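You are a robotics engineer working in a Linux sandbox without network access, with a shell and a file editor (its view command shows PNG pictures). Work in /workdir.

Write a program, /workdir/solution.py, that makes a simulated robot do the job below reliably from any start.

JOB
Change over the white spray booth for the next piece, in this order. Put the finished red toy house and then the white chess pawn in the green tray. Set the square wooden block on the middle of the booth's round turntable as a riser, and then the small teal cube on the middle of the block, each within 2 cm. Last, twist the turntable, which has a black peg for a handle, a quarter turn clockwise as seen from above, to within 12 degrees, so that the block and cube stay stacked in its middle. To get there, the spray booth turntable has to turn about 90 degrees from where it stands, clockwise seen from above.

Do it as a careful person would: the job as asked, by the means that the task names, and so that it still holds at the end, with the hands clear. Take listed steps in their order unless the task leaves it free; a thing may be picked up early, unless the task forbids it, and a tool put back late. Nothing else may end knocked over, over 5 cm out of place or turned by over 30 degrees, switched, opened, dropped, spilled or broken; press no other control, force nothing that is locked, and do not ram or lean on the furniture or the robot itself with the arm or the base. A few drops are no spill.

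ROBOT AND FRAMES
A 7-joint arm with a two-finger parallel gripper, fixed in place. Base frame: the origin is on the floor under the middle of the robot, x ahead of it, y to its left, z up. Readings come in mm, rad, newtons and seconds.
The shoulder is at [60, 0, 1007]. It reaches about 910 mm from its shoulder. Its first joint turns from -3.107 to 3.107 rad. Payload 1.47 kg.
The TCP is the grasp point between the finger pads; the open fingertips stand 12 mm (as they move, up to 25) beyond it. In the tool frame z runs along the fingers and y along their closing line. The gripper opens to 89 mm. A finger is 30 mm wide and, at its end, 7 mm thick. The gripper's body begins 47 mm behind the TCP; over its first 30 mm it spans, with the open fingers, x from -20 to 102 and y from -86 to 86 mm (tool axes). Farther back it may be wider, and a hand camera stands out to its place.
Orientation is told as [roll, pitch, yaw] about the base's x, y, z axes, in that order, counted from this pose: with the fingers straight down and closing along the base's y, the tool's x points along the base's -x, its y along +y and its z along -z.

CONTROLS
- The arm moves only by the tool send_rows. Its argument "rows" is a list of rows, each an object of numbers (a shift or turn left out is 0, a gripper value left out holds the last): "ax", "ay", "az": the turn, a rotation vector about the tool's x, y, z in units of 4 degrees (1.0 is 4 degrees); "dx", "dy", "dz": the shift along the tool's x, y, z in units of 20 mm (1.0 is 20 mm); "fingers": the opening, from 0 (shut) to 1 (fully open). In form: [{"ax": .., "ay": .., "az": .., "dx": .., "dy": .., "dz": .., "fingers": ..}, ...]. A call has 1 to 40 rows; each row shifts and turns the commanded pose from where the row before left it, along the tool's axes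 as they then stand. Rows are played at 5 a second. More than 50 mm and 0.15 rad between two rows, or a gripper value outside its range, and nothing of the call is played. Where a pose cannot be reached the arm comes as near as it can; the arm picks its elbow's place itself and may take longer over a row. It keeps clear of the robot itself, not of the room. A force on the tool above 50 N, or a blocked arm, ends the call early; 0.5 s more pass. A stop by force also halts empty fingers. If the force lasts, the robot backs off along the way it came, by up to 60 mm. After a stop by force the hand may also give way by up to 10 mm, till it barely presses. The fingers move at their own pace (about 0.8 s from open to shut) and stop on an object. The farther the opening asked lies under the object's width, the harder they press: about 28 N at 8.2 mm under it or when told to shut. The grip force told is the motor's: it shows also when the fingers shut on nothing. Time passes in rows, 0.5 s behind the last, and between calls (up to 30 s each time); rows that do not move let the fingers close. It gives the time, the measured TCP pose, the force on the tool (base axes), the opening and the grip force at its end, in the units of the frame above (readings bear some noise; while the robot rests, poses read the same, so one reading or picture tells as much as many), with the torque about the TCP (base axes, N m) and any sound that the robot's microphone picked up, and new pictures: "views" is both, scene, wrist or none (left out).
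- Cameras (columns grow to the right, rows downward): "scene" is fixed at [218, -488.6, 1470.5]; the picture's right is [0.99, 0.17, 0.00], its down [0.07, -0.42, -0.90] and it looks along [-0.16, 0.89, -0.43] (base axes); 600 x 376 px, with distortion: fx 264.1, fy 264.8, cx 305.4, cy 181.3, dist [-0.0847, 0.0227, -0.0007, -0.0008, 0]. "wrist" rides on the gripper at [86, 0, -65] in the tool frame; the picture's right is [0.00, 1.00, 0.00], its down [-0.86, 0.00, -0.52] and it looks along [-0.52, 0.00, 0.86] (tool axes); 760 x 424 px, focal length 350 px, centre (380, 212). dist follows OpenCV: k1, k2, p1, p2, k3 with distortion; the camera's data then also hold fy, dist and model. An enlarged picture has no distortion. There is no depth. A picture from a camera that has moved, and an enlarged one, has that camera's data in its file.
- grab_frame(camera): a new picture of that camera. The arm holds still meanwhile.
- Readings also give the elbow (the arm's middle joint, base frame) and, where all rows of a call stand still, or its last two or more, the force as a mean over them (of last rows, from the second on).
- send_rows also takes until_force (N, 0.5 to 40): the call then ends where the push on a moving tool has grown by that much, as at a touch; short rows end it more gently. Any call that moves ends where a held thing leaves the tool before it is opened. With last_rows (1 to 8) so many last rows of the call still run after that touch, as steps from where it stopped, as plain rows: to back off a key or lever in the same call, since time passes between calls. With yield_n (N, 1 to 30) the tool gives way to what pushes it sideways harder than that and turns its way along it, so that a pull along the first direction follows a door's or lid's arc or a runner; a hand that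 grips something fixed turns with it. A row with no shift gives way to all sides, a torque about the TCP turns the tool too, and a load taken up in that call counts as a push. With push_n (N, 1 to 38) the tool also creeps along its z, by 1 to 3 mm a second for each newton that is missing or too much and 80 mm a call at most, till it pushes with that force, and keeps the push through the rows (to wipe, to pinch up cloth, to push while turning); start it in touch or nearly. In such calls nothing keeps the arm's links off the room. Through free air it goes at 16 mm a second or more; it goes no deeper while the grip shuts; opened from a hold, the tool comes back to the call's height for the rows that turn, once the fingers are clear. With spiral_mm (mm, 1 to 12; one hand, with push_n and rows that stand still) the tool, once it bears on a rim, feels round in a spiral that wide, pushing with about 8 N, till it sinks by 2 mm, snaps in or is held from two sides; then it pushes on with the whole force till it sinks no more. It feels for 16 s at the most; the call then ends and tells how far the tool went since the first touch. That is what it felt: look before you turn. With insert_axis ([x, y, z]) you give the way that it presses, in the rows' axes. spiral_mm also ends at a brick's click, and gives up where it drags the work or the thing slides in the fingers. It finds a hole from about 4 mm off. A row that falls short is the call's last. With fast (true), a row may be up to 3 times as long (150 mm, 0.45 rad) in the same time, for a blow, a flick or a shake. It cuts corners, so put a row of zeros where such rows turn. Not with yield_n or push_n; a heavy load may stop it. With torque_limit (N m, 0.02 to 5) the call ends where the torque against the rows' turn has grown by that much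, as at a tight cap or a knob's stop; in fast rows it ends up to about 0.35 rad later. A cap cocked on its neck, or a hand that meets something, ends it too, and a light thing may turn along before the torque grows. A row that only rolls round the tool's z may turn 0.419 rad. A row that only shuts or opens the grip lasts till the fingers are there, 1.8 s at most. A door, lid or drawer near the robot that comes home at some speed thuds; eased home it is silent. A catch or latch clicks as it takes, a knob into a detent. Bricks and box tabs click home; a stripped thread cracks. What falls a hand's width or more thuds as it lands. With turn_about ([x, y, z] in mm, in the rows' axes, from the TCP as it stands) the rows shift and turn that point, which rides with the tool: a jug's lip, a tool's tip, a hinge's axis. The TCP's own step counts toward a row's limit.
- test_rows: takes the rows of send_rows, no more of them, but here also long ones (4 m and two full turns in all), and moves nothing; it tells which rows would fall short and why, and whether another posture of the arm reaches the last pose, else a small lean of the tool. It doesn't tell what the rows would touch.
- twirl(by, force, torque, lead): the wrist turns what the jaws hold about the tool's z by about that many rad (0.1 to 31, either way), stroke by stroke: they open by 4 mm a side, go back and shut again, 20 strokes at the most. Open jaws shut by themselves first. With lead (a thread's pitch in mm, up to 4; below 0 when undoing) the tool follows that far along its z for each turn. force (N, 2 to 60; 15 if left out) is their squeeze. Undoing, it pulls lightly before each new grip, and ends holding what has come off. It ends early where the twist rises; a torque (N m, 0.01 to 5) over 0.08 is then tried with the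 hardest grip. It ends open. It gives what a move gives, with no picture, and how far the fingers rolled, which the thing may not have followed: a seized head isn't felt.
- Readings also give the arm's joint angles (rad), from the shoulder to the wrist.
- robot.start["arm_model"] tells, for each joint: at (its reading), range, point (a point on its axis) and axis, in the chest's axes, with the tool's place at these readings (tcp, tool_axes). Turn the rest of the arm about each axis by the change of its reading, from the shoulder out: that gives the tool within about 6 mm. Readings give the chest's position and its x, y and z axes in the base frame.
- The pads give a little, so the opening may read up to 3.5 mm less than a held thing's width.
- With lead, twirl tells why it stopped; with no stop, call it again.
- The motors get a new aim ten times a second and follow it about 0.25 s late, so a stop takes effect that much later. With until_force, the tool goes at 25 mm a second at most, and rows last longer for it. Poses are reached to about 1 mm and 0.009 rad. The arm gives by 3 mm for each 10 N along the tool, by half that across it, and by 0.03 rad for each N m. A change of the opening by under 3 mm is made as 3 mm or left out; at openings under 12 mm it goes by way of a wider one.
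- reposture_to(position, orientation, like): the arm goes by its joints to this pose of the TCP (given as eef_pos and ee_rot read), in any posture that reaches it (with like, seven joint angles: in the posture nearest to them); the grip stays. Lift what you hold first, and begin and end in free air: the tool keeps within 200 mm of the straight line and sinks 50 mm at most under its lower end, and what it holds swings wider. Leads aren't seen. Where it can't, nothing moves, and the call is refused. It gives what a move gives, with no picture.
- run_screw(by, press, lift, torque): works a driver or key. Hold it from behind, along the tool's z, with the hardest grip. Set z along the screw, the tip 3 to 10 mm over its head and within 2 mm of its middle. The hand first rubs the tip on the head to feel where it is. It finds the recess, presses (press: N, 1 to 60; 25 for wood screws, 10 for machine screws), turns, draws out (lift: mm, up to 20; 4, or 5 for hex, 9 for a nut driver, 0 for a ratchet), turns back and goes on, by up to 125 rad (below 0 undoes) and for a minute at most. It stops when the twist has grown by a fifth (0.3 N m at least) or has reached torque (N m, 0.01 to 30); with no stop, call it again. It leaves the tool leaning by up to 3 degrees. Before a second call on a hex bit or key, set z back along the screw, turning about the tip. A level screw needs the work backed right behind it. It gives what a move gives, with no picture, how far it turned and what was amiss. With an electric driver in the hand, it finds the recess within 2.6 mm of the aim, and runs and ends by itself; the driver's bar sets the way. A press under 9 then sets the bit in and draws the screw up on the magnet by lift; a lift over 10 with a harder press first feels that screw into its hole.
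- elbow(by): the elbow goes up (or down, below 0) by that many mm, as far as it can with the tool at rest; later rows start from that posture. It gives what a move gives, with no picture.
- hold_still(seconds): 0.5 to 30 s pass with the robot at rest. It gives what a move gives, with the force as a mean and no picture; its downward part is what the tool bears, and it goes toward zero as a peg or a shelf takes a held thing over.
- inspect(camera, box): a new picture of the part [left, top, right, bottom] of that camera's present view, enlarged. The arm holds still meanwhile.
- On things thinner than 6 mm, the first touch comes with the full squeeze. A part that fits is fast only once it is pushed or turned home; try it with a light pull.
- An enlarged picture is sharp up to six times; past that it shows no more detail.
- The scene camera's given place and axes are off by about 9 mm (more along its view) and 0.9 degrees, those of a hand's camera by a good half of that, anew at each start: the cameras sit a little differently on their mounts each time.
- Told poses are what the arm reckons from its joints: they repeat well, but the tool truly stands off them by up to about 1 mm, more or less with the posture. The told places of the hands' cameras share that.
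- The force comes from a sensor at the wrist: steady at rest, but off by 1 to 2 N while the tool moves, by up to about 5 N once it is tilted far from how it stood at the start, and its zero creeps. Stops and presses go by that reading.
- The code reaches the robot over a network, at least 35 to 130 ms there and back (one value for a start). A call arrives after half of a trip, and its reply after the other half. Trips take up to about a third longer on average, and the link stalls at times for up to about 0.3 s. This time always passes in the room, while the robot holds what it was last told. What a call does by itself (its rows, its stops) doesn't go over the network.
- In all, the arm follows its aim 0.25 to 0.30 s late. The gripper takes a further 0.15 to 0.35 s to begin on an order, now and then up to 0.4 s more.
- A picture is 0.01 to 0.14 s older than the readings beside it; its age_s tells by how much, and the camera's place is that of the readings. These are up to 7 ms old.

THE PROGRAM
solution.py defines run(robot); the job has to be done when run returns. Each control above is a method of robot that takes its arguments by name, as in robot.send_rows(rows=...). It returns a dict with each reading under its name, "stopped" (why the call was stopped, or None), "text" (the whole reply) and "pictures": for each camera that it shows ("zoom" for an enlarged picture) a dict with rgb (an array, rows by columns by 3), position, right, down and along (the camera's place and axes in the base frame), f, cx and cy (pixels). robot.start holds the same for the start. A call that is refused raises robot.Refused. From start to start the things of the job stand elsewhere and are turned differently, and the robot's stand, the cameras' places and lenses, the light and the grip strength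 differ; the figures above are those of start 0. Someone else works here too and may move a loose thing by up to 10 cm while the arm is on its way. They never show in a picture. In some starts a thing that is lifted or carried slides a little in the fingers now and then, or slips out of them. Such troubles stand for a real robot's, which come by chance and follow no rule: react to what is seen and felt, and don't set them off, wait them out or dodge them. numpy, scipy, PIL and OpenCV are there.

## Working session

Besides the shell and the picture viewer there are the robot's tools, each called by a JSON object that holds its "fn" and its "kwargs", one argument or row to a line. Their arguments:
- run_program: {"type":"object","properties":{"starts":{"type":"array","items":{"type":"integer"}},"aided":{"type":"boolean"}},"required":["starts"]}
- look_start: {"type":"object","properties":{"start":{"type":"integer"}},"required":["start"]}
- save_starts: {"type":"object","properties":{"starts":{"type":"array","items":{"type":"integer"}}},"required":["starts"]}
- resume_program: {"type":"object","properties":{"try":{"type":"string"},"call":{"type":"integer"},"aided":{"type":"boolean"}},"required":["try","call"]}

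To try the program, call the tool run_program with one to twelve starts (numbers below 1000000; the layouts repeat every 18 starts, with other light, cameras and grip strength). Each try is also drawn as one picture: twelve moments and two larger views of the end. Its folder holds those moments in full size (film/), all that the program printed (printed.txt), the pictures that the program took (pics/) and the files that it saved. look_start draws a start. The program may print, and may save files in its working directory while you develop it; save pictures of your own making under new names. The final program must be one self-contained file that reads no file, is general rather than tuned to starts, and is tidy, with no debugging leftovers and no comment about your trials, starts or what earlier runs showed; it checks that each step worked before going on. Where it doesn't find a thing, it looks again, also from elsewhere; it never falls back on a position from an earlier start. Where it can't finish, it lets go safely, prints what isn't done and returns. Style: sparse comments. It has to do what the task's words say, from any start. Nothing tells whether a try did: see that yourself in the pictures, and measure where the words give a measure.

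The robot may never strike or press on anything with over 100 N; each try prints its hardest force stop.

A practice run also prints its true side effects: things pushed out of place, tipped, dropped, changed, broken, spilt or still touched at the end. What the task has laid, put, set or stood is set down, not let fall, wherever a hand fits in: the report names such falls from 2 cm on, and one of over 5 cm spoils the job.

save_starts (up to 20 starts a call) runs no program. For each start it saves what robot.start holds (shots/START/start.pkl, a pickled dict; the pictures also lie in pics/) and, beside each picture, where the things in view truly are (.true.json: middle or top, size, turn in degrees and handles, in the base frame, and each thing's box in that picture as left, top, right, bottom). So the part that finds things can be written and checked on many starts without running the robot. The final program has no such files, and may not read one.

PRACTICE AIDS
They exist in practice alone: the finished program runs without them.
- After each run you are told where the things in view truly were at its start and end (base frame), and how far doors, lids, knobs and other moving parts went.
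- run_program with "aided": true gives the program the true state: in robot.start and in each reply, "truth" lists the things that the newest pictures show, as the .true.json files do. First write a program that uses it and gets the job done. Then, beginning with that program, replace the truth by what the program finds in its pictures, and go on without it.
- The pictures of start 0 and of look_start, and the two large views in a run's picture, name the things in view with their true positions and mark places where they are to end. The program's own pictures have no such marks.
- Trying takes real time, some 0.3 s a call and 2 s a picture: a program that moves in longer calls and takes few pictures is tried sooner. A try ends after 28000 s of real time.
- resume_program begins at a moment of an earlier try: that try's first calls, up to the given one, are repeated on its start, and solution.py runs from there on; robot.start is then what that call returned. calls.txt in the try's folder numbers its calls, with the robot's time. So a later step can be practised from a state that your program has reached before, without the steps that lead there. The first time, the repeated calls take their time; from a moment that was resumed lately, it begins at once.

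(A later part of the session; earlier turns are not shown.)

{"fn": "run_program", "kwargs": {
  "starts": [406,407,408,409,410,411]
}}

```text
start 406: the program ran to its end; ended at 278 s after 156 calls; force stops 0; side effects: none; picture: runs/053_start406/film.png
truly, at the start (base frame, mm): toy house middle [590.0, 284.0, 952.0], turned -171.0 degrees; green tray middle [342.0, 527.0, 917.0], turned 63.0 degrees; chess pawn middle [443.0, 257.0, 925.0], turned 179.0 degrees; wooden block middle [327.0, 257.0, 915.0], turned -79.0 degrees; spray booth turntable top top [644.0, 290.0, 930.0], turned -45.0 degrees; test cube middle [378.0, 165.0, 912.0], turned 128.0 degrees; spray booth turntable middle [644.0, 289.0, 923.0], turned to 0.0 degrees (shut 0.0, open 360.0); spray booth fan switch middle [674.0, 9.0, 1327.0], turned to -0.0 degrees (shut 0.0, open 50.0)
truly, at the end (base frame, mm): toy house middle [358.0, 562.0, 926.0], turned -174.0 degrees; green tray middle [342.0, 527.0, 917.0], turned 63.0 degrees; chess pawn middle [329.0, 509.0, 929.0], turned 115.0 degrees; wooden block middle [644.0, 290.0, 945.0], turned -170.0 degrees; spray booth turntable top top [644.0, 290.0, 930.0], turned -135.0 degrees; test cube middle [644.0, 290.0, 972.0], turned -176.0 degrees; spray booth turntable middle [643.0, 289.0, 923.0], turned to -89.7 degrees (shut 0.0, open 360.0); primed drawer middle [451.0, 309.0, 719.0], slid to 0.0 (shut 0.0, open 380.0); hand brush middle [71.0, 778.0, 939.0], turned 50.0 degrees
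truly, parts that move: spray booth turntable turns from 0 (shut) to 360 (open) degrees: 0 at the start, -89.7 to 0 on the way, -89.7 at the end; spray booth fan switch turns from 0 (shut) to 50 (open) degrees: -0 at the start, -0 to -0 on the way, -0 at the end; primer sprayer trigger turns from 0 (shut) to 20 (open) degrees: -0 at the start, -0 to -0 on the way, -0 at the end; primed drawer slides from 0 (shut) to 380 (open) mm: 0 at the start, 0 to 0 on the way, 0 at the end; moulds drawer slides from 0 (shut) to 380 (open) mm: 0 at the start, 0 to 0 on the way, 0 at the end

start 407: the program ran to its end; ended at 335 s after 173 calls; force stops 0; side effects: none; picture: runs/053_start407/film.png
truly, at the start (base frame, mm): green tray middle [5.0, 726.0, 917.0], turned -152.0 degrees; chess pawn middle [291.0, 430.0, 925.0], turned -153.0 degrees; wooden block middle [121.0, 524.0, 915.0], turned -51.0 degrees; test cube middle [176.0, 473.0, 912.0], turned 51.0 degrees; spray booth turntable middle [432.0, 572.0, 923.0], turned to 0.0 degrees (shut 0.0, open 360.0)
truly, at the end (base frame, mm): toy house middle [-32.0, 707.0, 926.0], turned 68.0 degrees; green tray middle [5.0, 726.0, 917.0], turned -152.0 degrees; chess pawn middle [38.0, 746.0, 929.0], turned -138.0 degrees; spray booth turntable middle [431.0, 572.0, 923.0], turned to -89.7 degrees (shut 0.0, open 360.0)
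truly, parts that move: spray booth turntable turns from 0 (shut) to 360 (open) degrees: 0 at the start, -89.7 to 0 on the way, -89.7 at the end; primed drawer slides from 0 (shut) to 380 (open) mm: 0 at the start, 0 to 0 on the way, 0 at the end

start 408: the program ran to its end; ended at 244 s after 129 calls; force stops 0; side effects: none; picture: runs/053_start408/film.png
truly, at the start (base frame, mm): toy house middle [760.0, 122.0, 952.0], turned -161.0 degrees; green tray middle [511.0, 534.0, 917.0], turned -66.0 degrees; chess pawn middle [461.0, -72.0, 925.0], turned 63.0 degrees; wooden block middle [431.0, 303.0, 915.0], turned 31.0 degrees; spray booth turntable top top [710.0, 150.0, 930.0], turned -90.0 degrees; test cube middle [460.0, 204.0, 912.0], turned 141.0 degrees; spray booth turntable middle [710.0, 149.0, 923.0], turned to -0.0 degrees (shut 0.0, open 360.0)
truly, at the end (base frame, mm): toy house middle [491.0, 572.0, 926.0], turned -142.0 degrees; green tray middle [511.0, 534.0, 917.0], turned -66.0 degrees; chess pawn middle [518.0, 519.0, 929.0], turned 39.0 degrees; wooden block middle [711.0, 152.0, 945.0], turned -137.0 degrees; spray booth turntable top top [710.0, 150.0, 930.0], turned 180.0 degrees; test cube middle [712.0, 151.0, 972.0], turned 43.0 degrees; spray booth turntable middle [709.0, 150.0, 923.0], turned to -90.5 degrees (shut 0.0, open 360.0); primed drawer middle [587.0, 299.0, 719.0], slid to 0.0 (shut 0.0, open 380.0)
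truly, parts that move: spray booth turntable turns from 0 (shut) to 360 (open) degrees: -0 at the start, -90.5 to -0 on the way, -90.5 at the end; primer sprayer trigger turns from 0 (shut) to 20 (open) degrees: -0 at the start, -0 to -0 on the way, -0 at the end; primed drawer slides from 0 (shut) to 380 (open) mm: 0 at the start, 0 to 0 on the way, 0 at the end; moulds drawer slides from 0 (shut) to 380 (open) mm: 0 at the start, 0 to 0 on the way, 0 at the end

start 409: the program ran to its end; ended at 255 s after 137 calls; force stops 0; side effects: none; picture: runs/053_start409/film.png
truly, at the start (base frame, mm): toy house middle [608.0, 205.0, 952.0], turned 180.0 degrees; green tray middle [473.0, 534.0, 917.0], turned -92.0 degrees; chess pawn middle [460.0, -81.0, 925.0], turned 63.0 degrees; wooden block middle [401.0, 361.0, 915.0], turned -116.0 degrees; spray booth turntable top top [660.0, 150.0, 930.0], turned -90.0 degrees; test cube middle [414.0, 233.0, 912.0], turned 39.0 degrees; spray booth turntable middle [660.0, 149.0, 923.0], turned to 0.0 degrees (shut 0.0, open 360.0)
truly, at the end (base frame, mm): toy house middle [471.0, 575.0, 926.0], turned -150.0 degrees; green tray middle [473.0, 534.0, 917.0], turned -92.0 degrees; chess pawn middle [469.0, 495.0, 929.0], turned 102.0 degrees; wooden block middle [662.0, 152.0, 945.0], turned 136.0 degrees; spray booth turntable top top [660.0, 150.0, 930.0], turned -179.0 degrees; test cube middle [663.0, 152.0, 972.0], turned 46.0 degrees; spray booth turntable middle [659.0, 150.0, 923.0], turned to -89.3 degrees (shut 0.0, open 360.0); primed drawer middle [537.0, 299.0, 719.0], slid to 0.0 (shut 0.0, open 380.0)
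truly, parts that move: spray booth turntable turns from 0 (shut) to 360 (open) degrees: 0 at the start, -89.4 to 0 on the way, -89.3 at the end; primed drawer slides from 0 (shut) to 380 (open) mm: 0 at the start, 0 to 0 on the way, 0 at the end; moulds drawer slides from 0 (shut) to 380 (open) mm: 0 at the start, 0 to 0 on the way, 0 at the end

start 410: the program ran to its end; ended at 338 s after 180 calls; force stops 0; side effects: cube tipped; picture: runs/053_start410/film.png
truly, at the start (base frame, mm): toy house middle [455.0, 452.0, 952.0], turned 3.0 degrees; green tray middle [101.0, 518.0, 917.0], turned 50.0 degrees; chess pawn middle [383.0, 237.0, 925.0], turned -128.0 degrees; wooden block middle [173.0, 411.0, 915.0], turned -128.0 degrees; spray booth turntable top top [502.0, 431.0, 930.0], turned -45.0 degrees; test cube middle [223.0, 358.0, 912.0], turned 17.0 degrees; spray booth turntable middle [503.0, 430.0, 923.0], turned to -0.0 degrees (shut 0.0, open 360.0); spray booth fan switch middle [533.0, 151.0, 1327.0], turned to -0.0 degrees (shut 0.0, open 50.0); primer sprayer trigger middle [609.0, 98.0, 1066.0], turned to -0.0 degrees (shut 0.0, open 20.0); primer sprayer middle [631.0, 76.0, 1006.0], turned -45.0 degrees
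truly, at the end (base frame, mm): toy house middle [74.0, 488.0, 926.0], turned -44.0 degrees; green tray middle [100.0, 518.0, 917.0], turned 50.0 degrees; chess pawn middle [113.0, 532.0, 929.0], turned -113.0 degrees; wooden block middle [502.0, 433.0, 945.0], turned 165.0 degrees; spray booth turntable top top [502.0, 431.0, 930.0], turned -134.0 degrees; test cube middle [502.0, 434.0, 972.0], turned 61.0 degrees; spray booth turntable middle [501.0, 430.0, 923.0], turned to -89.0 degrees (shut 0.0, open 360.0); primed drawer middle [309.0, 450.0, 719.0], slid to 0.0 (shut 0.0, open 380.0)
truly, parts that move: spray booth turntable turns from 0 (shut) to 360 (open) degrees: -0 at the start, -89.1 to 0.2 on the way, -89 at the end; spray booth fan switch turns from 0 (shut) to 50 (open) degrees: -0 at the start, -0 to -0 on the way, -0 at the end; primer sprayer trigger turns from 0 (shut) to 20 (open) degrees: -0 at the start, -0 to -0 on the way, -0 at the end; primed drawer slides from 0 (shut) to 380 (open) mm: 0 at the start, 0 to 0 on the way, 0 at the end; moulds drawer slides from 0 (shut) to 380 (open) mm: 0 at the start, 0 to 0 on the way, 0 at the end

start 411: the program ran to its end; ended at 309 s after 170 calls; force stops 0; side effects: none; picture: runs/053_start411/film.png
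truly, at the start (base frame, mm): toy house middle [539.0, 242.0, 952.0], turned 49.0 degrees; green tray middle [243.0, 508.0, 917.0], turned 50.0 degrees; chess pawn middle [530.0, 90.0, 925.0], turned 102.0 degrees; wooden block middle [264.0, 258.0, 915.0], turned -70.0 degrees; spray booth turntable top top [573.0, 290.0, 930.0], turned -45.0 degrees; test cube middle [285.0, 169.0, 912.0], turned 57.0 degrees; spray booth turntable middle [574.0, 289.0, 923.0], turned to 0.0 degrees (shut 0.0, open 360.0)
truly, at the end (base frame, mm): toy house middle [217.0, 476.0, 926.0], turned 16.0 degrees; green tray middle [243.0, 508.0, 917.0], turned 50.0 degrees; chess pawn middle [269.0, 539.0, 929.0], turned 109.0 degrees; wooden block middle [572.0, 289.0, 945.0], turned 150.0 degrees; spray booth turntable top top [573.0, 290.0, 930.0], turned -134.0 degrees; test cube middle [571.0, 289.0, 972.0], turned 60.0 degrees; spray booth turntable middle [572.0, 289.0, 923.0], turned to -88.6 degrees (shut 0.0, open 360.0); primed drawer middle [380.0, 309.0, 719.0], slid to 0.0 (shut 0.0, open 380.0); hand brush middle [0.0, 778.0, 939.0], turned 50.0 degrees
truly, parts that move: spray booth turntable turns from 0 (shut) to 360 (open) degrees: 0 at the start, -88.7 to 1 on the way, -88.6 at the end; primed drawer slides from 0 (shut) to 380 (open) mm: 0 at the start, 0 to 0 on the way, 0 at the end; spray booth fan switch turns from 0 (shut) to 50 (open) degrees: -0 at the start, -0 to -0 on the way, -0 at the end; primer sprayer trigger turns from 0 (shut) to 20 (open) degrees: -0 at the start, -0 to -0 on the way, -0 at the end; moulds drawer slides from 0 (shut) to 380 (open) mm: 0 at the start, 0 to 0 on the way, 0 at the end
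```

```bash
cd /workdir && for s in 406 407 408 409 410 411; do echo "== $s"; cat runs/053_start$s/printed.txt; done; cat runs/053_start410/calls.txt | cut -c1-200 | sed -n 60,180p; cat mont.py
```

```text
== 406
== 407
== 408
== 409
== 410
== 411
60 111.1 s send_rows
61 112.3 s reposture_to
62 114.1 s send_rows
63 115.2 s hold_still
64 115.3 s grab_frame
65 118.9 s send_rows
66 123.0 s send_rows
67 124.2 s send_rows
68 126.2 s send_rows
69 128.0 s send_rows
70 129.2 s hold_still
71 129.3 s grab_frame
72 132.7 s reposture_to
73 134.8 s reposture_to
74 136.2 s reposture_to
75 137.3 s hold_still
76 137.5 s grab_frame
77 141.3 s send_rows
78 143.2 s send_rows
79 146.9 s send_rows
80 147.9 s send_rows
81 149.8 s send_rows
82 151.2 s reposture_to
83 152.4 s hold_still
84 152.5 s grab_frame
85 159.0 s reposture_to
86 160.2 s hold_still
87 160.3 s grab_frame
88 166.6 s send_rows
89 168.5 s send_rows
90 170.9 s send_rows
91 173.4 s send_rows
92 175.1 s reposture_to
93 178.2 s send_rows
94 178.8 s send_rows
95 180.6 s send_rows
96 182.0 s reposture_to
97 183.1 s hold_still
98 183.3 s grab_frame
99 186.1 s reposture_to
100 187.2 s hold_still
101 187.3 s grab_frame
102 192.8 s send_rows
103 195.0 s send_rows
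104 197.5 s send_rows
105 199.5 s send_rows
106 203.7 s send_rows
107 205.1 s send_rows
108 207.3 s send_rows
109 208.7 s send_rows
110 209.8 s hold_still
111 210.0 s grab_frame
112 214.7 s reposture_to
113 216.8 s reposture_to
114 218.3 s reposture_to
115 219.4 s hold_still
116 219.5 s grab_frame
117 221.6 s send_rows
118 225.0 s send_rows
119 226.6 s send_rows
120 230.8 s send_rows
121 232.4 s send_rows
122 233.8 s send_rows
123 235.7 s send_rows
124 236.9 s reposture_to
125 238.0 s hold_still
126 238.1 s grab_frame
127 240.4 s reposture_to
128 241.6 s hold_still
129 241.7 s grab_frame
130 243.9 s send_rows
131 247.4 s send_rows
132 249.3 s send_rows
133 251.7 s send_rows
134 253.3 s send_rows
135 254.6 s reposture_to
136 256.0 s send_rows
137 257.4 s send_rows
138 258.8 s reposture_to
139 260.7 s send_rows
140 261.8 s hold_still
141 261.9 s grab_frame
142 265.9 s send_rows
143 267.5 s send_rows
144 270.8 s send_rows
145 272.0 s send_rows
146 274.5 s send_rows
147 276.1 s send_rows
148 277.2 s hold_still
149 277.3 s grab_frame
150 279.9 s reposture_to
151 281.1 s hold_still
152 281.2 s grab_frame
153 283.9 s send_rows
154 288.4 s send_rows
155 290.7 s send_rows
156 295.3 s send_rows
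157 297.6 s send_rows
158 299.8 s send_rows
159 301.4 s send_rows
160 302.5 s hold_still
161 302.6 s grab_frame
162 305.6 s reposture_to
163 308.0 s reposture_to
164 309.4 s reposture_to
165 310.5 s hold_still
166 310.6 s grab_frame
167 313.5 s send_rows
168 317.7 s send_rows
169 319.6 s send_rows
170 324.1 s send_rows
171 325.9 s send_rows
172 327.9 s send_rows
173 329.3 s send_rows
174 330.5 s hold_still
175 330.6 s grab_frame
176 333.5 s reposture_to
177 334.9 s reposture_to
178 336.4 s reposture_to
179 337.5 s hold_still
180 337.6 s grab_frame
import cv2,glob,numpy as np,sys
R,a,b=sys.argv[1],int(sys.argv[2]),int(sys.argv[3])
f=[p for p in sorted(glob.glob(R+'/pics/*_wrist.png')) if a<=int(p.split('/')[-1][:3])<=b]
im=[cv2.putText(cv2.resize(cv2.imread(p),(380,212)),p.split('/')[-1][:3],(5,20),0,.7,(0,255,255),2) for p in f]
while len(im)%4: im.append(im[0]*0)
cv2.imwrite('a.png',np.vstack([np.hstack(im[i:i+4]) for i in range(0,len(im),4)]))
```

```bash
cd /workdir && sed -n 520,1010p solution.py
```

```text
    def forward(self, q):
        """TCP, tool axes, and each joint's point and axis, for many postures at once."""
        turn, shift = np.broadcast_to(np.eye(3), (len(q), 3, 3)), np.zeros((len(q), 3))
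        points, axes = [], []
        for k, angle in enumerate((q - self.at).T[..., None, None]):
            points.append(turn @ self.points[k] + shift)
            axes.append(turn @ self.axes[k])
            cross = self.cross[k]
            turn = turn @ (np.eye(3) + np.sin(angle) * cross
                           + (1 - np.cos(angle)) * (cross @ cross))
            shift = points[-1] - turn @ self.points[k]
        return turn @ self.tcp + shift, turn @ self.tool, np.stack(points, 1), np.stack(axes, 1)

    def track(self, q, poses, steps, free=1.0):
        """Postures near q that reach the poses, and what is left of the error in mm."""
        wanted = tool_axes(poses[:, 3], poses[:, 4])
        for k in range(steps + 1):
            tcp, tool, points, axes = self.forward(q)
            error = np.hstack([poses[:, :3] - tcp, 150 * np.cross(tool, wanted, axis=1).sum(2)])
            if k == steps:
                return q, np.linalg.norm(error, axis=1)
            slopes = np.concatenate([np.cross(axes, tcp[:, None] - points), 300 * axes], 2)
            slopes = slopes * np.reshape(free, (-1, 1))
            system = slopes.transpose(0, 2, 1) @ slopes + 200 * np.eye(6)
            step = (slopes @ np.linalg.solve(system, error[..., None]))[..., 0]
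            q = q + step * 0.5 / np.maximum(np.abs(step).max(1, keepdims=True), 0.5)

    def radial(self, points):
        return np.arctan2(points[..., 1] - self.shoulder[1], points[..., 0] - self.shoulder[0])

    def solve(self, poses):
        """Postures with the elbow on top."""
        q = np.tile([0, -0.2, 0, 2.1, 0, 1.2, 0], (len(poses), 1))
        q[:, 0] = self.radial(poses)
        q[:, 5] -= poses[:, 4]
        q[:, 6] = q[:, 0] - poses[:, 3]
        return self.track(q, poses, 14, NO_SWIVEL)

    def slack(self, q, error):
        """1 where the joints have room to move; below 0 at a limit, stretched or folded up."""
        room = np.minimum(q - self.range[:, 0], self.range[:, 1] - q).min(1)
        terms = (room - 0.05) / 0.2, (q[:, 3] - 0.6) / 0.4, (q[:, 1] + 1.3) / 0.3, (4 - error) / 2
        return np.min(np.broadcast_arrays(*terms), 0)

    def balls(self, q):
        _, tool, points, axes = self.forward(q)
        elbow, wrist, forearm = points[:, 3], points[:, 5], axes[:, 4]
        corner = wrist - tool[..., 2] * 3 + np.cross(axes[:, 5], tool[..., 2]) * -76
        flange = corner + tool[..., 2] * 70
        balls = [(corner, 53), (flange, 44), ((corner + wrist) / 2, 50), ((flange + wrist) / 2, 48),
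                 *[(elbow - aside * axes[:, 3], 66) for aside in (0, 45, 90)]]
        # The forearm bends aside to hold the wrist from one end of its axis.
        for back, aside, radius in ((0, -22, 48), (0, 25, 48), (0, 66, 50), (55, 66, 48),
                                    (70, 10, 50), (110, 58, 48), (160, 28, 52), (215, 0, 50),
                                    (270, 0, 52), (330, 0, 60)):
            balls.append((wrist - back * forearm - aside * axes[:, 5], radius))
        return np.stack([np.c_[p, np.tile([r, 10, 45], (len(q), 1))] for p, r in balls], 1)


def hand_balls(opening):
    tip, half = fingertip(opening), opening / 2
    body = [(0, 0, -140, 46), (-36, 0, -74, 25), (-36, 0, -98, 25),
            (90, 0, -70, 28), (60, 0, -95, 18)]
    fingers = []
    for side in (-1, 1):
        body += [(0, side * 28, -70, 29), (0, side * 22, -105, 36),
                 (0, side * (half + 14), tip - 48, 15), (0, side * (half * 0.6 + 46), -62, 15)]
        fingers += [(x, side * (half + 3.5), tip - back, 4)
                    for x in (-12, -4, 4, 12) for back in (3, 10)]
        fingers += [(x, side * (half + 5), tip - back, 6.5)
                    for x in (-10, 0, 10) for back in (20, 32)]
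    return (np.c_[body, np.tile([2, 16], (len(body), 1))],
            np.c_[fingers, np.tile([0, 10], (len(fingers), 1))])


def thing_balls(thing):
    radius = 5.0
    x, y = thing.rest.size[:2] / 2 - radius + 1
    if thing.rest.period:
        ring = [p for p in cuboid(np.linspace(-x, x, 4), np.linspace(-y, y, 4), [radius])
                if abs(p[0]) > x - 1 or abs(p[1]) > y - 1]
    else:
        ring = lathe((x, radius), sides=8)
    centres = ring @ spin(thing.yaw).T + thing.position
    return np.c_[centres, np.tile([radius, 0, 14], (len(centres), 1))]


def thing_boxes(thing):
    (x, y, z), (a, b) = thing.position, thing.rest.size[:2] / 2
    if thing.kind is not TRAY:
        return [(x, y, thing.yaw, a, b, 0 if thing.rest.period else a, z, thing.top())]
    walls = [((side * (a - 3), 0), (3, b)) for side in (-1, 1)]
    walls += [((0, side * (b - 3)), (a, 3)) for side in (-1, 1)]
    return [(*(spin(thing.yaw)[:2, :2] @ at + [x, y]), thing.yaw, *half, 0, z, thing.top())
            for at, half in walls]


def furniture_boxes(booth, doubt):
    """Floors and walls; the side walls are thickened by the doubt in the booth's place."""
    def box(us, vs, zs):
        middle = booth.base(np.mean(us), np.mean(vs), 0)
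        return (*middle[:2], booth.angle, np.ptp(us) / 2, np.ptp(vs) / 2, 0, *zs)

    deep, tall = (BOOTH_U, 400), (BENCH_Z, 1370)
    floors = [box((BENCH_U - 5, 400), (-2000, 2000), (0, BENCH_Z)),
              box(deep, (-BOOTH_V, BOOTH_V), (BENCH_Z, BOOTH_Z))]
    side = np.array([BOOTH_V - 14 - doubt, BOOTH_V + 2 + doubt])
    walls = [box(deep, side, tall), box(deep, -side, tall),
             box((BACK_U, 400), (-BOOTH_V, BOOTH_V), tall),
             box((BOOTH_U - 12, 400), (-side[1], side[1]), (HEADER_Z, 1370)),
             box((BOOTH_U - 35, BOOTH_U), (-240 - doubt, -200 + doubt), (1305, 1355)),
             # The bench right of the booth is taken up by the sprayer and the press.
             box((BOOTH_U - 40, 400), (-1200, 4 - BOOTH_V + doubt), (BENCH_Z, 1120))]
    return floors, walls


def beside(x, y, box):
    """Level distance from a box, below 0 within its outline."""
    bx, by, yaw, a, b, rounding = np.float32(box[:6])
    dx, dy, c, s = x - bx, y - by, np.cos(yaw), np.sin(yaw)
    du, dv = np.abs(c * dx + s * dy) - (a - rounding), np.abs(c * dy - s * dx) - (b - rounding)
    return outside(du, dv) - rounding


def outside(a, b):
    return np.hypot(np.maximum(a, 0), np.maximum(b, 0)) + np.minimum(np.maximum(a, b), 0)


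def ease(balls, boxes):
    """Per leading index: 1 with all wanted gaps kept, 0 at a least gap, below 0 when too close."""
    x, y, z, radius, least, wanted = np.moveaxis(balls.astype(np.float32), -1, 0)
    gaps = np.min([outside(beside(x, y, box), np.maximum(box[6] - z, z - box[7]))
                   for box in np.float32(boxes)], 0)
    return np.minimum(((gaps - radius - least) / (wanted - least)).min(-1), 1)


def frames(poses):
    return poses[:, :3], tool_axes(poses[:, 3], poses[:, 4])


def carried(balls, places, axes):
    """Balls given in the tool frame, at each of the tool's places."""
    out = np.tile(balls, (len(places), 1, 1))
    out[..., :3] = balls[:, :3] @ axes.transpose(0, 2, 1) + places[:, None]
    return out


def penalty(easiness):
    return (1 - np.minimum(easiness, 1)) ** 2 + 20 * np.maximum(-easiness, 0) + 5 * (easiness < 0)


def span(a, b):
    """Length of a move, with turns counted as the hand's rim sweeps them."""
    return np.linalg.norm((b - a) * [1, 1, 1, 220, 220], axis=-1)


def raised(poses, height):
    return poses + np.multiply.outer(height, [0, 0, 1, 0, 0])


def skimming(poses, balls, boxes, clearance):
    """The poses at the heights that take the balls just over the boxes, by even slopes."""
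    x, y, z, radius = np.moveaxis(np.float32(carried(balls, *frames(poses))[..., :4]), -1, 0)
    tops = np.max([box[7] - 1.5 * np.maximum(beside(x, y, box) - radius - 12, 0)
                   for box in boxes], 0)
    return raised(poses, (np.maximum(tops, BENCH_Z) + radius - z).max(1) + clearance)


def grip_pose(point, floor, width, heading, tilt):
    """The pose that takes a point between the pads with the fingertips clear of the floor."""
    axes, tip = tool_axes(heading, tilt), fingertip(width)
    height = max(point[2] + (tip - 11) * np.cos(tilt),
                 floor + 3.5 + tip * np.cos(tilt) + 15 * np.sin(tilt))
    behind = np.r_[axes[:2, 2], 0] * (tip - 11)
    return np.r_[(point - behind)[:2], height, heading, tilt]


def turned(poses, centre, angle):
    """Poses turned about an upright axis."""
    out = np.array(poses, float)
    out[..., :3] = (out[..., :3] - centre) @ spin(angle).T + centre
    out[..., 3] += angle
    return out


def between(corners, step):
    """Poses along a chain of straight moves, at most a step apart, without the first."""
    return np.vstack([np.linspace(a, b, int(span(a, b) // step) + 2)[1:]
                      for a, b in zip(corners, corners[1:])])


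def subdivided(corners, steps):
    return np.concatenate([corners[:1]] + [np.linspace(a, b, steps + 1)[1:]
                                           for a, b in zip(corners, corners[1:])])


def length(paths):
    return np.linalg.norm(np.diff(paths, axis=0), axis=-1).sum(0)


def disc(centre, radius):
    grid = np.mgrid[-radius:radius + 1:2, -radius:radius + 1:2].reshape(2, -1).T
    return grid[np.hypot(*grid.T) <= radius] + centre[:2]


class Scene:
    """Where the booth and the things were last seen."""

    def __init__(self, booth):
        self.booth, self.doubt, self.things = booth, 90.0, {}

    def centre(self):
        return self.booth.base(0, 0, TABLE_Z)

    def boxes(self, without=()):
        return [box for kind, thing in self.things.items() if kind not in without
                for box in thing_boxes(thing)]

    def support(self, kind, spots):
        """The height at which a thing of that kind would stand at each spot, or NaN."""
        spots = np.c_[spots[:, :2], np.zeros(len(spots))]
        u, v, _ = self.booth.local(spots).T
        if kind is TABLE:
            return np.full(len(spots), TABLE_Z - TABLE.rests[0].size[2])
        if kind is PEG:
            return np.where(np.abs(np.hypot(u, v) - PEG_ORBIT) < 8, TABLE_Z, np.nan)
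        z = np.where((u > BOOTH_U) & (np.abs(v) < BOOTH_V), BOOTH_Z, BENCH_Z)
        z[np.hypot(u, v) < TABLE_R] = TABLE_Z
        if kind is not TRAY:
            for under in (TRAY, BLOCK):
                thing = self.things.get(under)
                if thing and under is not kind:
                    top = thing.position[2] + TRAY_FLOOR if under is TRAY else thing.top()
                    z[thing.covers(spots)] = top
        return np.where((u > BENCH_U - 5) & (u < BACK_U) & (v < BENCH_V), z, np.nan)


@dataclass
class Grip:
    thing: Thing
    pose: np.ndarray
    width: float
    opening: float
    cost: float = 0.0
    sag: float = 0.0

    def in_tool(self, points):
        return (points - self.pose[:3]) @ tool_axes(*self.pose[3:])

    def load(self):
        """The gripped thing as balls in the tool frame."""
        balls = thing_balls(self.thing)
        return np.c_[self.in_tool(balls[:, :3]), balls[:, 3:]]

    def clearance(self):
        """Carrying height: should the thing slip out, it falls just clear of the fingers."""
        return min(self.thing.rest.size[2] + 2, 45.0)

    def thing_at(self, pose):
        turn = pose[3] - self.pose[3]
        position = pose[:3] + spin(turn) @ (self.thing.position - self.pose[:3])
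        return Thing(self.thing.kind, self.thing.rest, position, self.thing.yaw + turn)


class Planner:
    """Chooses poses and paths that keep the arm off the furniture and the things."""

    UNSAFE = 5.0

    def __init__(self, arm, scene):
        self.arm, self.scene, self.random = arm, scene, np.random.default_rng(0)
        self.shunned = []

    def nearness(self, poses, others):
        return sum(np.exp(-(span(other, poses) / 130) ** 2) for other in others)

    def above(self, poses, height=HOVER):
        """Raised poses; in the booth they lean back, which keeps the wrist under the header."""
        hover, depth = raised(poses, height), self.scene.booth.local(poses[..., :3])[..., 0]
        hover[..., 4] += 10 * DEG * height / HOVER * ramp(depth, BOOTH_U, -60)
        return hover

    def hand_cost(self, tool, opening, load=None, floor=None, without=()):
        """With a floor the fingertips work just above it; without, they pass over all things."""
        floors, walls = furniture_boxes(self.scene.booth, self.scene.doubt)
        body, tips = hand_balls(opening)
        tips = tips if load is None else np.vstack([tips, load])
        boxes = floors + walls + self.scene.boxes(without)
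        if floor is None:
            tips[:, 5] += 8
            near = boxes + [(0, 0, 0, 3000, 3000, 0, 0, BENCH_Z + 45)]
        else:
            near = [box for box in boxes if box[7] > floor + 1]
        return (penalty(ease(carried(body, *tool), boxes))
                + penalty(ease(carried(tips, *tool), near)))

    def berth_cost(self, tool, balls):
        """A moving hand gives the booth's walls more room than one that works in place."""
        balls = np.c_[balls[:, :4], np.tile([0, 55], (len(balls), 1))]
        walls = furniture_boxes(self.scene.booth, self.scene.doubt)[1]
        return 4 * (1 - ease(carried(balls, *tool), walls)) ** 2

    def arm_cost(self, q, error=0.0):
        floors, walls = furniture_boxes(self.scene.booth, self.scene.doubt)
        # Through its straight position the wrist may flip over and bring the elbow down.
        wrist_bend = np.minimum((q[:, 5] + 0.15) / 0.65, (2.0 - q[:, 5]) / 0.3)
        return (penalty(self.arm.slack(q, error)) + penalty(wrist_bend)
                + 1.5 * penalty(ease(self.arm.balls(q), floors + walls + [STAND_MAST])))

    def tracked_cost(self, q, stages):
        """The arm's cost at each stage, as it would follow the stages from the postures q."""
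        postures, errors = [], []
        for stage in stages:
            q, error = self.arm.track(q, stage, 2)
            postures.append(q)
            errors.append(error)
        return self.arm_cost(np.vstack(postures), np.hstack(errors)).reshape(stages.shape[:2])

    def landing_cost(self, poses, opening, load, floor, without):
        """The cost of coming straight down onto each pose."""
        hand = [self.hand_cost(frames(raised(poses, height)), opening, load, floor, without)
                for height in (0, 25)]
        hover = self.above(poses)
        hand.append(self.hand_cost(frames(hover), OPEN, load, None, without))
        cost = np.max(hand, 0) + self.berth_cost(frames(hover), np.vstack(hand_balls(OPEN))) / 4
        hopeful = np.argsort(cost)[:400]
        arm = np.full(len(poses), 2 * self.UNSAFE)
        stages = np.linspace(hover[hopeful], poses[hopeful], 3)
        arm[hopeful] = self.tracked_cost(self.arm.solve(stages[0])[0], stages).max(0)
        return (cost + arm + 0.08 * (poses[:, 3] - self.arm.radial(poses)) ** 2
                + self.nearness(hover, self.shunned))

    def grips(self, thing, tight=False):
        """The safe ways to take a thing, best first; tight ones also reach over a low step."""
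        radial, floor, grips = self.arm.radial(thing.position), thing.position[2] + 6 * tight, []
        for (axis, width, point, cost), spare in itertools.product(
                thing.rest.grips, (14, 8) if tight else (26, 14)):
            turns = np.arange(0, 360, 15) if thing.rest.period == 0 else np.array([-90, 90])
            headings = radial + wrap(thing.yaw + axis + turns * DEG - radial)
            slides = (0, -1, 1, -1.8, 1.8) if tight else (0, -1, 1)
            options = cuboid(headings, np.arange(10, 61, 5) * DEG, slides)
            point, opening = thing.position + spin(thing.yaw) @ point, min(width + spare, OPEN)
            poses = np.array([grip_pose(point + spin(heading)[:, 0] * slide * width / 5,
                                        floor, width, heading, tilt)
                              for heading, tilt, slide in options])
            risks = self.landing_cost(poses, opening, None, floor, [thing.kind])
            depth = fingertip(width) - np.sum((point - poses[:, :3]) * frames(poses)[1][..., 2], 1)
            costs = (risks + cost + 0.3 * np.abs(options[:, 2]) + (poses[:, 4] - 0.45) ** 2
                     + (26 - spare) / 48 + np.maximum(4 - depth, 0) / 3)
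            grips += [Grip(thing, poses[k], width, opening, costs[k])
                      for k in np.flatnonzero(risks < self.UNSAFE)]
        if not grips and not tight:
            return self.grips(thing, True)
        return sorted(grips, key=lambda grip: grip.cost)

    def placing(self, grip, spots):
        """The best pose to set a gripped thing down at one of the spots (x, y, z, cost)."""
        radial, offset = self.arm.radial(spots[0]), grip.pose[:3] - grip.thing.position
        poses = np.array([[*spot[:3] + spin(heading - grip.pose[3]) @ offset, heading, grip.pose[4]]
                          for spot in spots for heading in radial + np.arange(-90, 91, 12) * DEG])
        costs = self.landing_cost(poses, grip.width + RELEASE, grip.load(), spots[0, 2],
                                  [grip.thing.kind])
        total = (costs + np.repeat(spots[:, 3], len(poses) // len(spots))
                 + 0.04 * (poses[:, 3] - grip.pose[3]) ** 2)
        best = np.argmin(np.where(costs < self.UNSAFE, total, np.inf))
        return (total[best], poses[best]) if costs[best] < self.UNSAFE else (np.inf, None)

    def best_grip(self, thing, spots):
        """The grip that is best both for taking a thing and for setting it down, or None."""
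        tilts, best, least = set(), None, np.inf
        for grip in self.grips(thing):
            if grip.cost < least and grip.pose[4] not in tilts:
                tilts.add(grip.pose[4])
                total = grip.cost + self.placing(grip, spots)[0]
                if total < least:
                    best, least = grip, total
        return best

    def stroke(self, peg, angle):
        """The best grip on the peg for turning the turntable by that angle, or None."""
        grips = self.grips(peg)[:250]
        if not grips:
            return None
        poses = np.array([grip.pose for grip in grips])
        arc = np.array([turned(poses, self.scene.centre(), a) for a in np.linspace(0, angle, 10)])
        stages = np.concatenate([[self.above(poses)], arc, [self.above(arc[-1])]])
        costs = self.tracked_cost(self.arm.solve(stages[0])[0], stages).max(0)
        costs += np.max([self.hand_cost(frames(stage), grips[0].opening, None, TABLE_Z,
                                        [PEG, BLOCK, CUBE]) for stage in stages[2::3]], 0)
        total = 2 * costs + [grip.cost for grip in grips]
        best = np.argmin(np.where(costs < self.UNSAFE, total, np.inf))
        return grips[best] if costs[best] < self.UNSAFE else None

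    def viewpoints(self, point, distance, camera, here, opening, load, used):
        """Poses that show a point from about that far, best first, unlike the used ones."""
        position, axes = camera
        headings = self.arm.radial(point) + np.arange(-105, 106, 15) * DEG
        options = np.array(list(itertools.product(
            headings, np.arange(10, 61, 10) * DEG, (0.85, 1, 1.2), (-0.3, -0.1))))
        heading, tilt, reach, row = options.T
        tool = tool_axes(heading, tilt)
        rays = (tool @ unit(axes[2] + row[:, None] * axes[1])[..., None])[..., 0]
        eyes = point - rays * (reach * distance)[:, None]
        poses = np.c_[eyes - tool @ position, heading, tilt]
        sight = np.linspace(point, eyes, 8, axis=1)[:, 2:]
        sight = np.dstack([sight, np.broadcast_to([0, 0, 60], sight.shape)])
        costs = self.hand_cost(frames(poses), opening, load) + self.arm_cost(*self.arm.solve(poses))
        total = (2 * costs + penalty(ease(sight, furniture_boxes(self.scene.booth, 0)[1]))
                 + 2 * (np.arccos(-rays[:, 2]) - 0.4) ** 2 + 3 * (reach - 1) ** 2
                 + 0.1 * (heading - self.arm.radial(poses)) ** 2 + span(here, poses) / 1000)
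        if load is not None:
            total += 3 * (row > -0.2) + self.carrying_cost(poses)
        total += 2 * self.nearness(poses, used + self.shunned)
        return [poses[k] for k in np.argsort(total)[:3] if costs[k] < self.UNSAFE]

    def carrying_cost(self, poses):
        """Things are carried low and well in from the edge of the bench."""
        u, _, z = np.moveaxis(self.scene.booth.local(poses[..., :3]), -1, 0)
        return (z - BENCH_Z) / 100 + 3 * (np.maximum(BENCH_U + 200 - u, 0) / 200) ** 2

    def improve(self, stations, spread, judge, rounds):
        """Draws sets of stations, ever closer round those that the judge finds cheapest."""
        best = stations[:, None]
        for scatter in (2 * spread[:, None], spread[:, None]):
            mean = best
            for _ in range(rounds):
                drawn = mean + scatter * self.random.normal(size=(len(mean), 60, 5))
                drawn[:, :1], drawn[:, 1:2] = best, mean
                elite = drawn[:, np.argsort(judge(drawn)[0])[:8]]
                best, mean = elite[:, :1], elite.mean(1, keepdims=True)
                scatter = 0.6 * elite.std(1, keepdims=True) + 0.4 * scatter
        return best

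    def route(self, here, joints, goal, opening, breadth):
        """Postures for the empty hand, to be joined by even moves of the joints, or None."""
        even = np.linspace(joints, self.arm.solve(goal[None])[0][0], 4)
        coarse = int(np.clip(span(here, goal) / 70 + 2, 3, 12))

        def rate(postures, steps):
            q = subdivided(postures, steps)
            tool, shape = self.arm.forward(np.vstack(q))[:2], q.shape[:2]
            risks = (self.arm_cost(np.vstack(q)) + self.hand_cost(tool, opening)).reshape(shape)
            berth = self.berth_cost(tool, np.vstack(hand_balls(opening))).reshape(shape)
            total = (risks[1:].max(0) + berth.max(0) + 2 * (risks + berth).mean(0)
                     + length(tool[0].reshape(*shape, 3)) / 600 + length(q) / 5)
            return total, risks[:, 0], berth[:, 0], postures[:, 0]

        def judge(stations, steps=coarse):
            postures = np.repeat(even[:, None], stations.shape[1], 1)
            q = self.arm.track(np.vstack(postures[1:3]), np.vstack(stations), 6, NO_SWIVEL)[0]
            postures[1:3] = q.reshape(2, -1, 7)
            return rate(postures, steps)

        _, risks, berth, _ = rate(even[:, None], 5 * coarse)
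        allowed = max(self.UNSAFE, risks[0] + 0.5)
        worst_at_ends = all(cost.max() < cost[[0, -1]].max() + 0.1 for cost in (risks, berth))
        if breadth == 1 and worst_at_ends and risks.max() < allowed:
            return even[3:]
        spread = np.tile([30, 30, 30, 0.2, 0.15], (2, 1)) * breadth
        stations = self.improve(np.linspace(here, goal, 4)[1:3], spread, judge, 4 + breadth)
        _, risks, _, postures = judge(stations, 5 * coarse)
        return postures[1:] if risks.max() < allowed else None

    def haul(self, here, goal, grip, breadth):
        """Poses that carry a thing so low that a slip does little harm, or None."""
        floors, walls = furniture_boxes(self.scene.booth, 0)
        balls = np.vstack([*hand_balls(grip.width), grip.load()])
        ground, clearance = floors + self.scene.boxes(), grip.clearance()
        coarse = int(np.clip(span(here, goal) / 70 + 2, 3, 9))

        def judge(stations, steps=coarse):
            poses = subdivided(stations, steps)
            shape, poses = poses.shape[:2], skimming(np.vstack(poses), balls, ground, clearance)
            q, error = self.arm.solve(poses)
            risks = self.arm_cost(q, error) + penalty(ease(carried(balls, *frames(poses)), walls))
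            berth = self.berth_cost(frames(poses), balls).reshape(shape)
            risks, poses, q = risks.reshape(shape), poses.reshape(*shape, 5), q.reshape(*shape, 7)
            risks[1:] += penalty((0.9 - np.abs(np.diff(q, axis=0)).max(2)) / 0.4)
            exposure = self.carrying_cost(poses) + 3 * (poses[..., 4] - grip.pose[4]) ** 2
            return (risks.max(0) + berth.max(0) + exposure.max(0) / 2
                    + (2 * risks + 2 * berth + exposure).mean(0)
                    + length(poses[..., :3]) / 500 + length(q) / 8), risks[:, 0]

        level = np.c_[np.linspace(here, goal, 4)[:, :4], np.full(4, grip.pose[4])]
        spread = np.array([[0, 0, 0, 0, 0.06], *[[35, 35, 0, 0.2, 0.06]] * 2, [0, 0, 0, 0, 0.06]])
        stations = self.improve(self.above(level, clearance), spread * breadth, judge, 6 + breadth)
        if max(judge(stations, steps)[1].max() for steps in (coarse, 5 * coarse)) > self.UNSAFE:
            return None
        low = np.vstack([stations[0], between(stations[:, 0], 16)])
        return between(np.vstack([here, skimming(low, balls, ground, clearance), goal]), 30)
```

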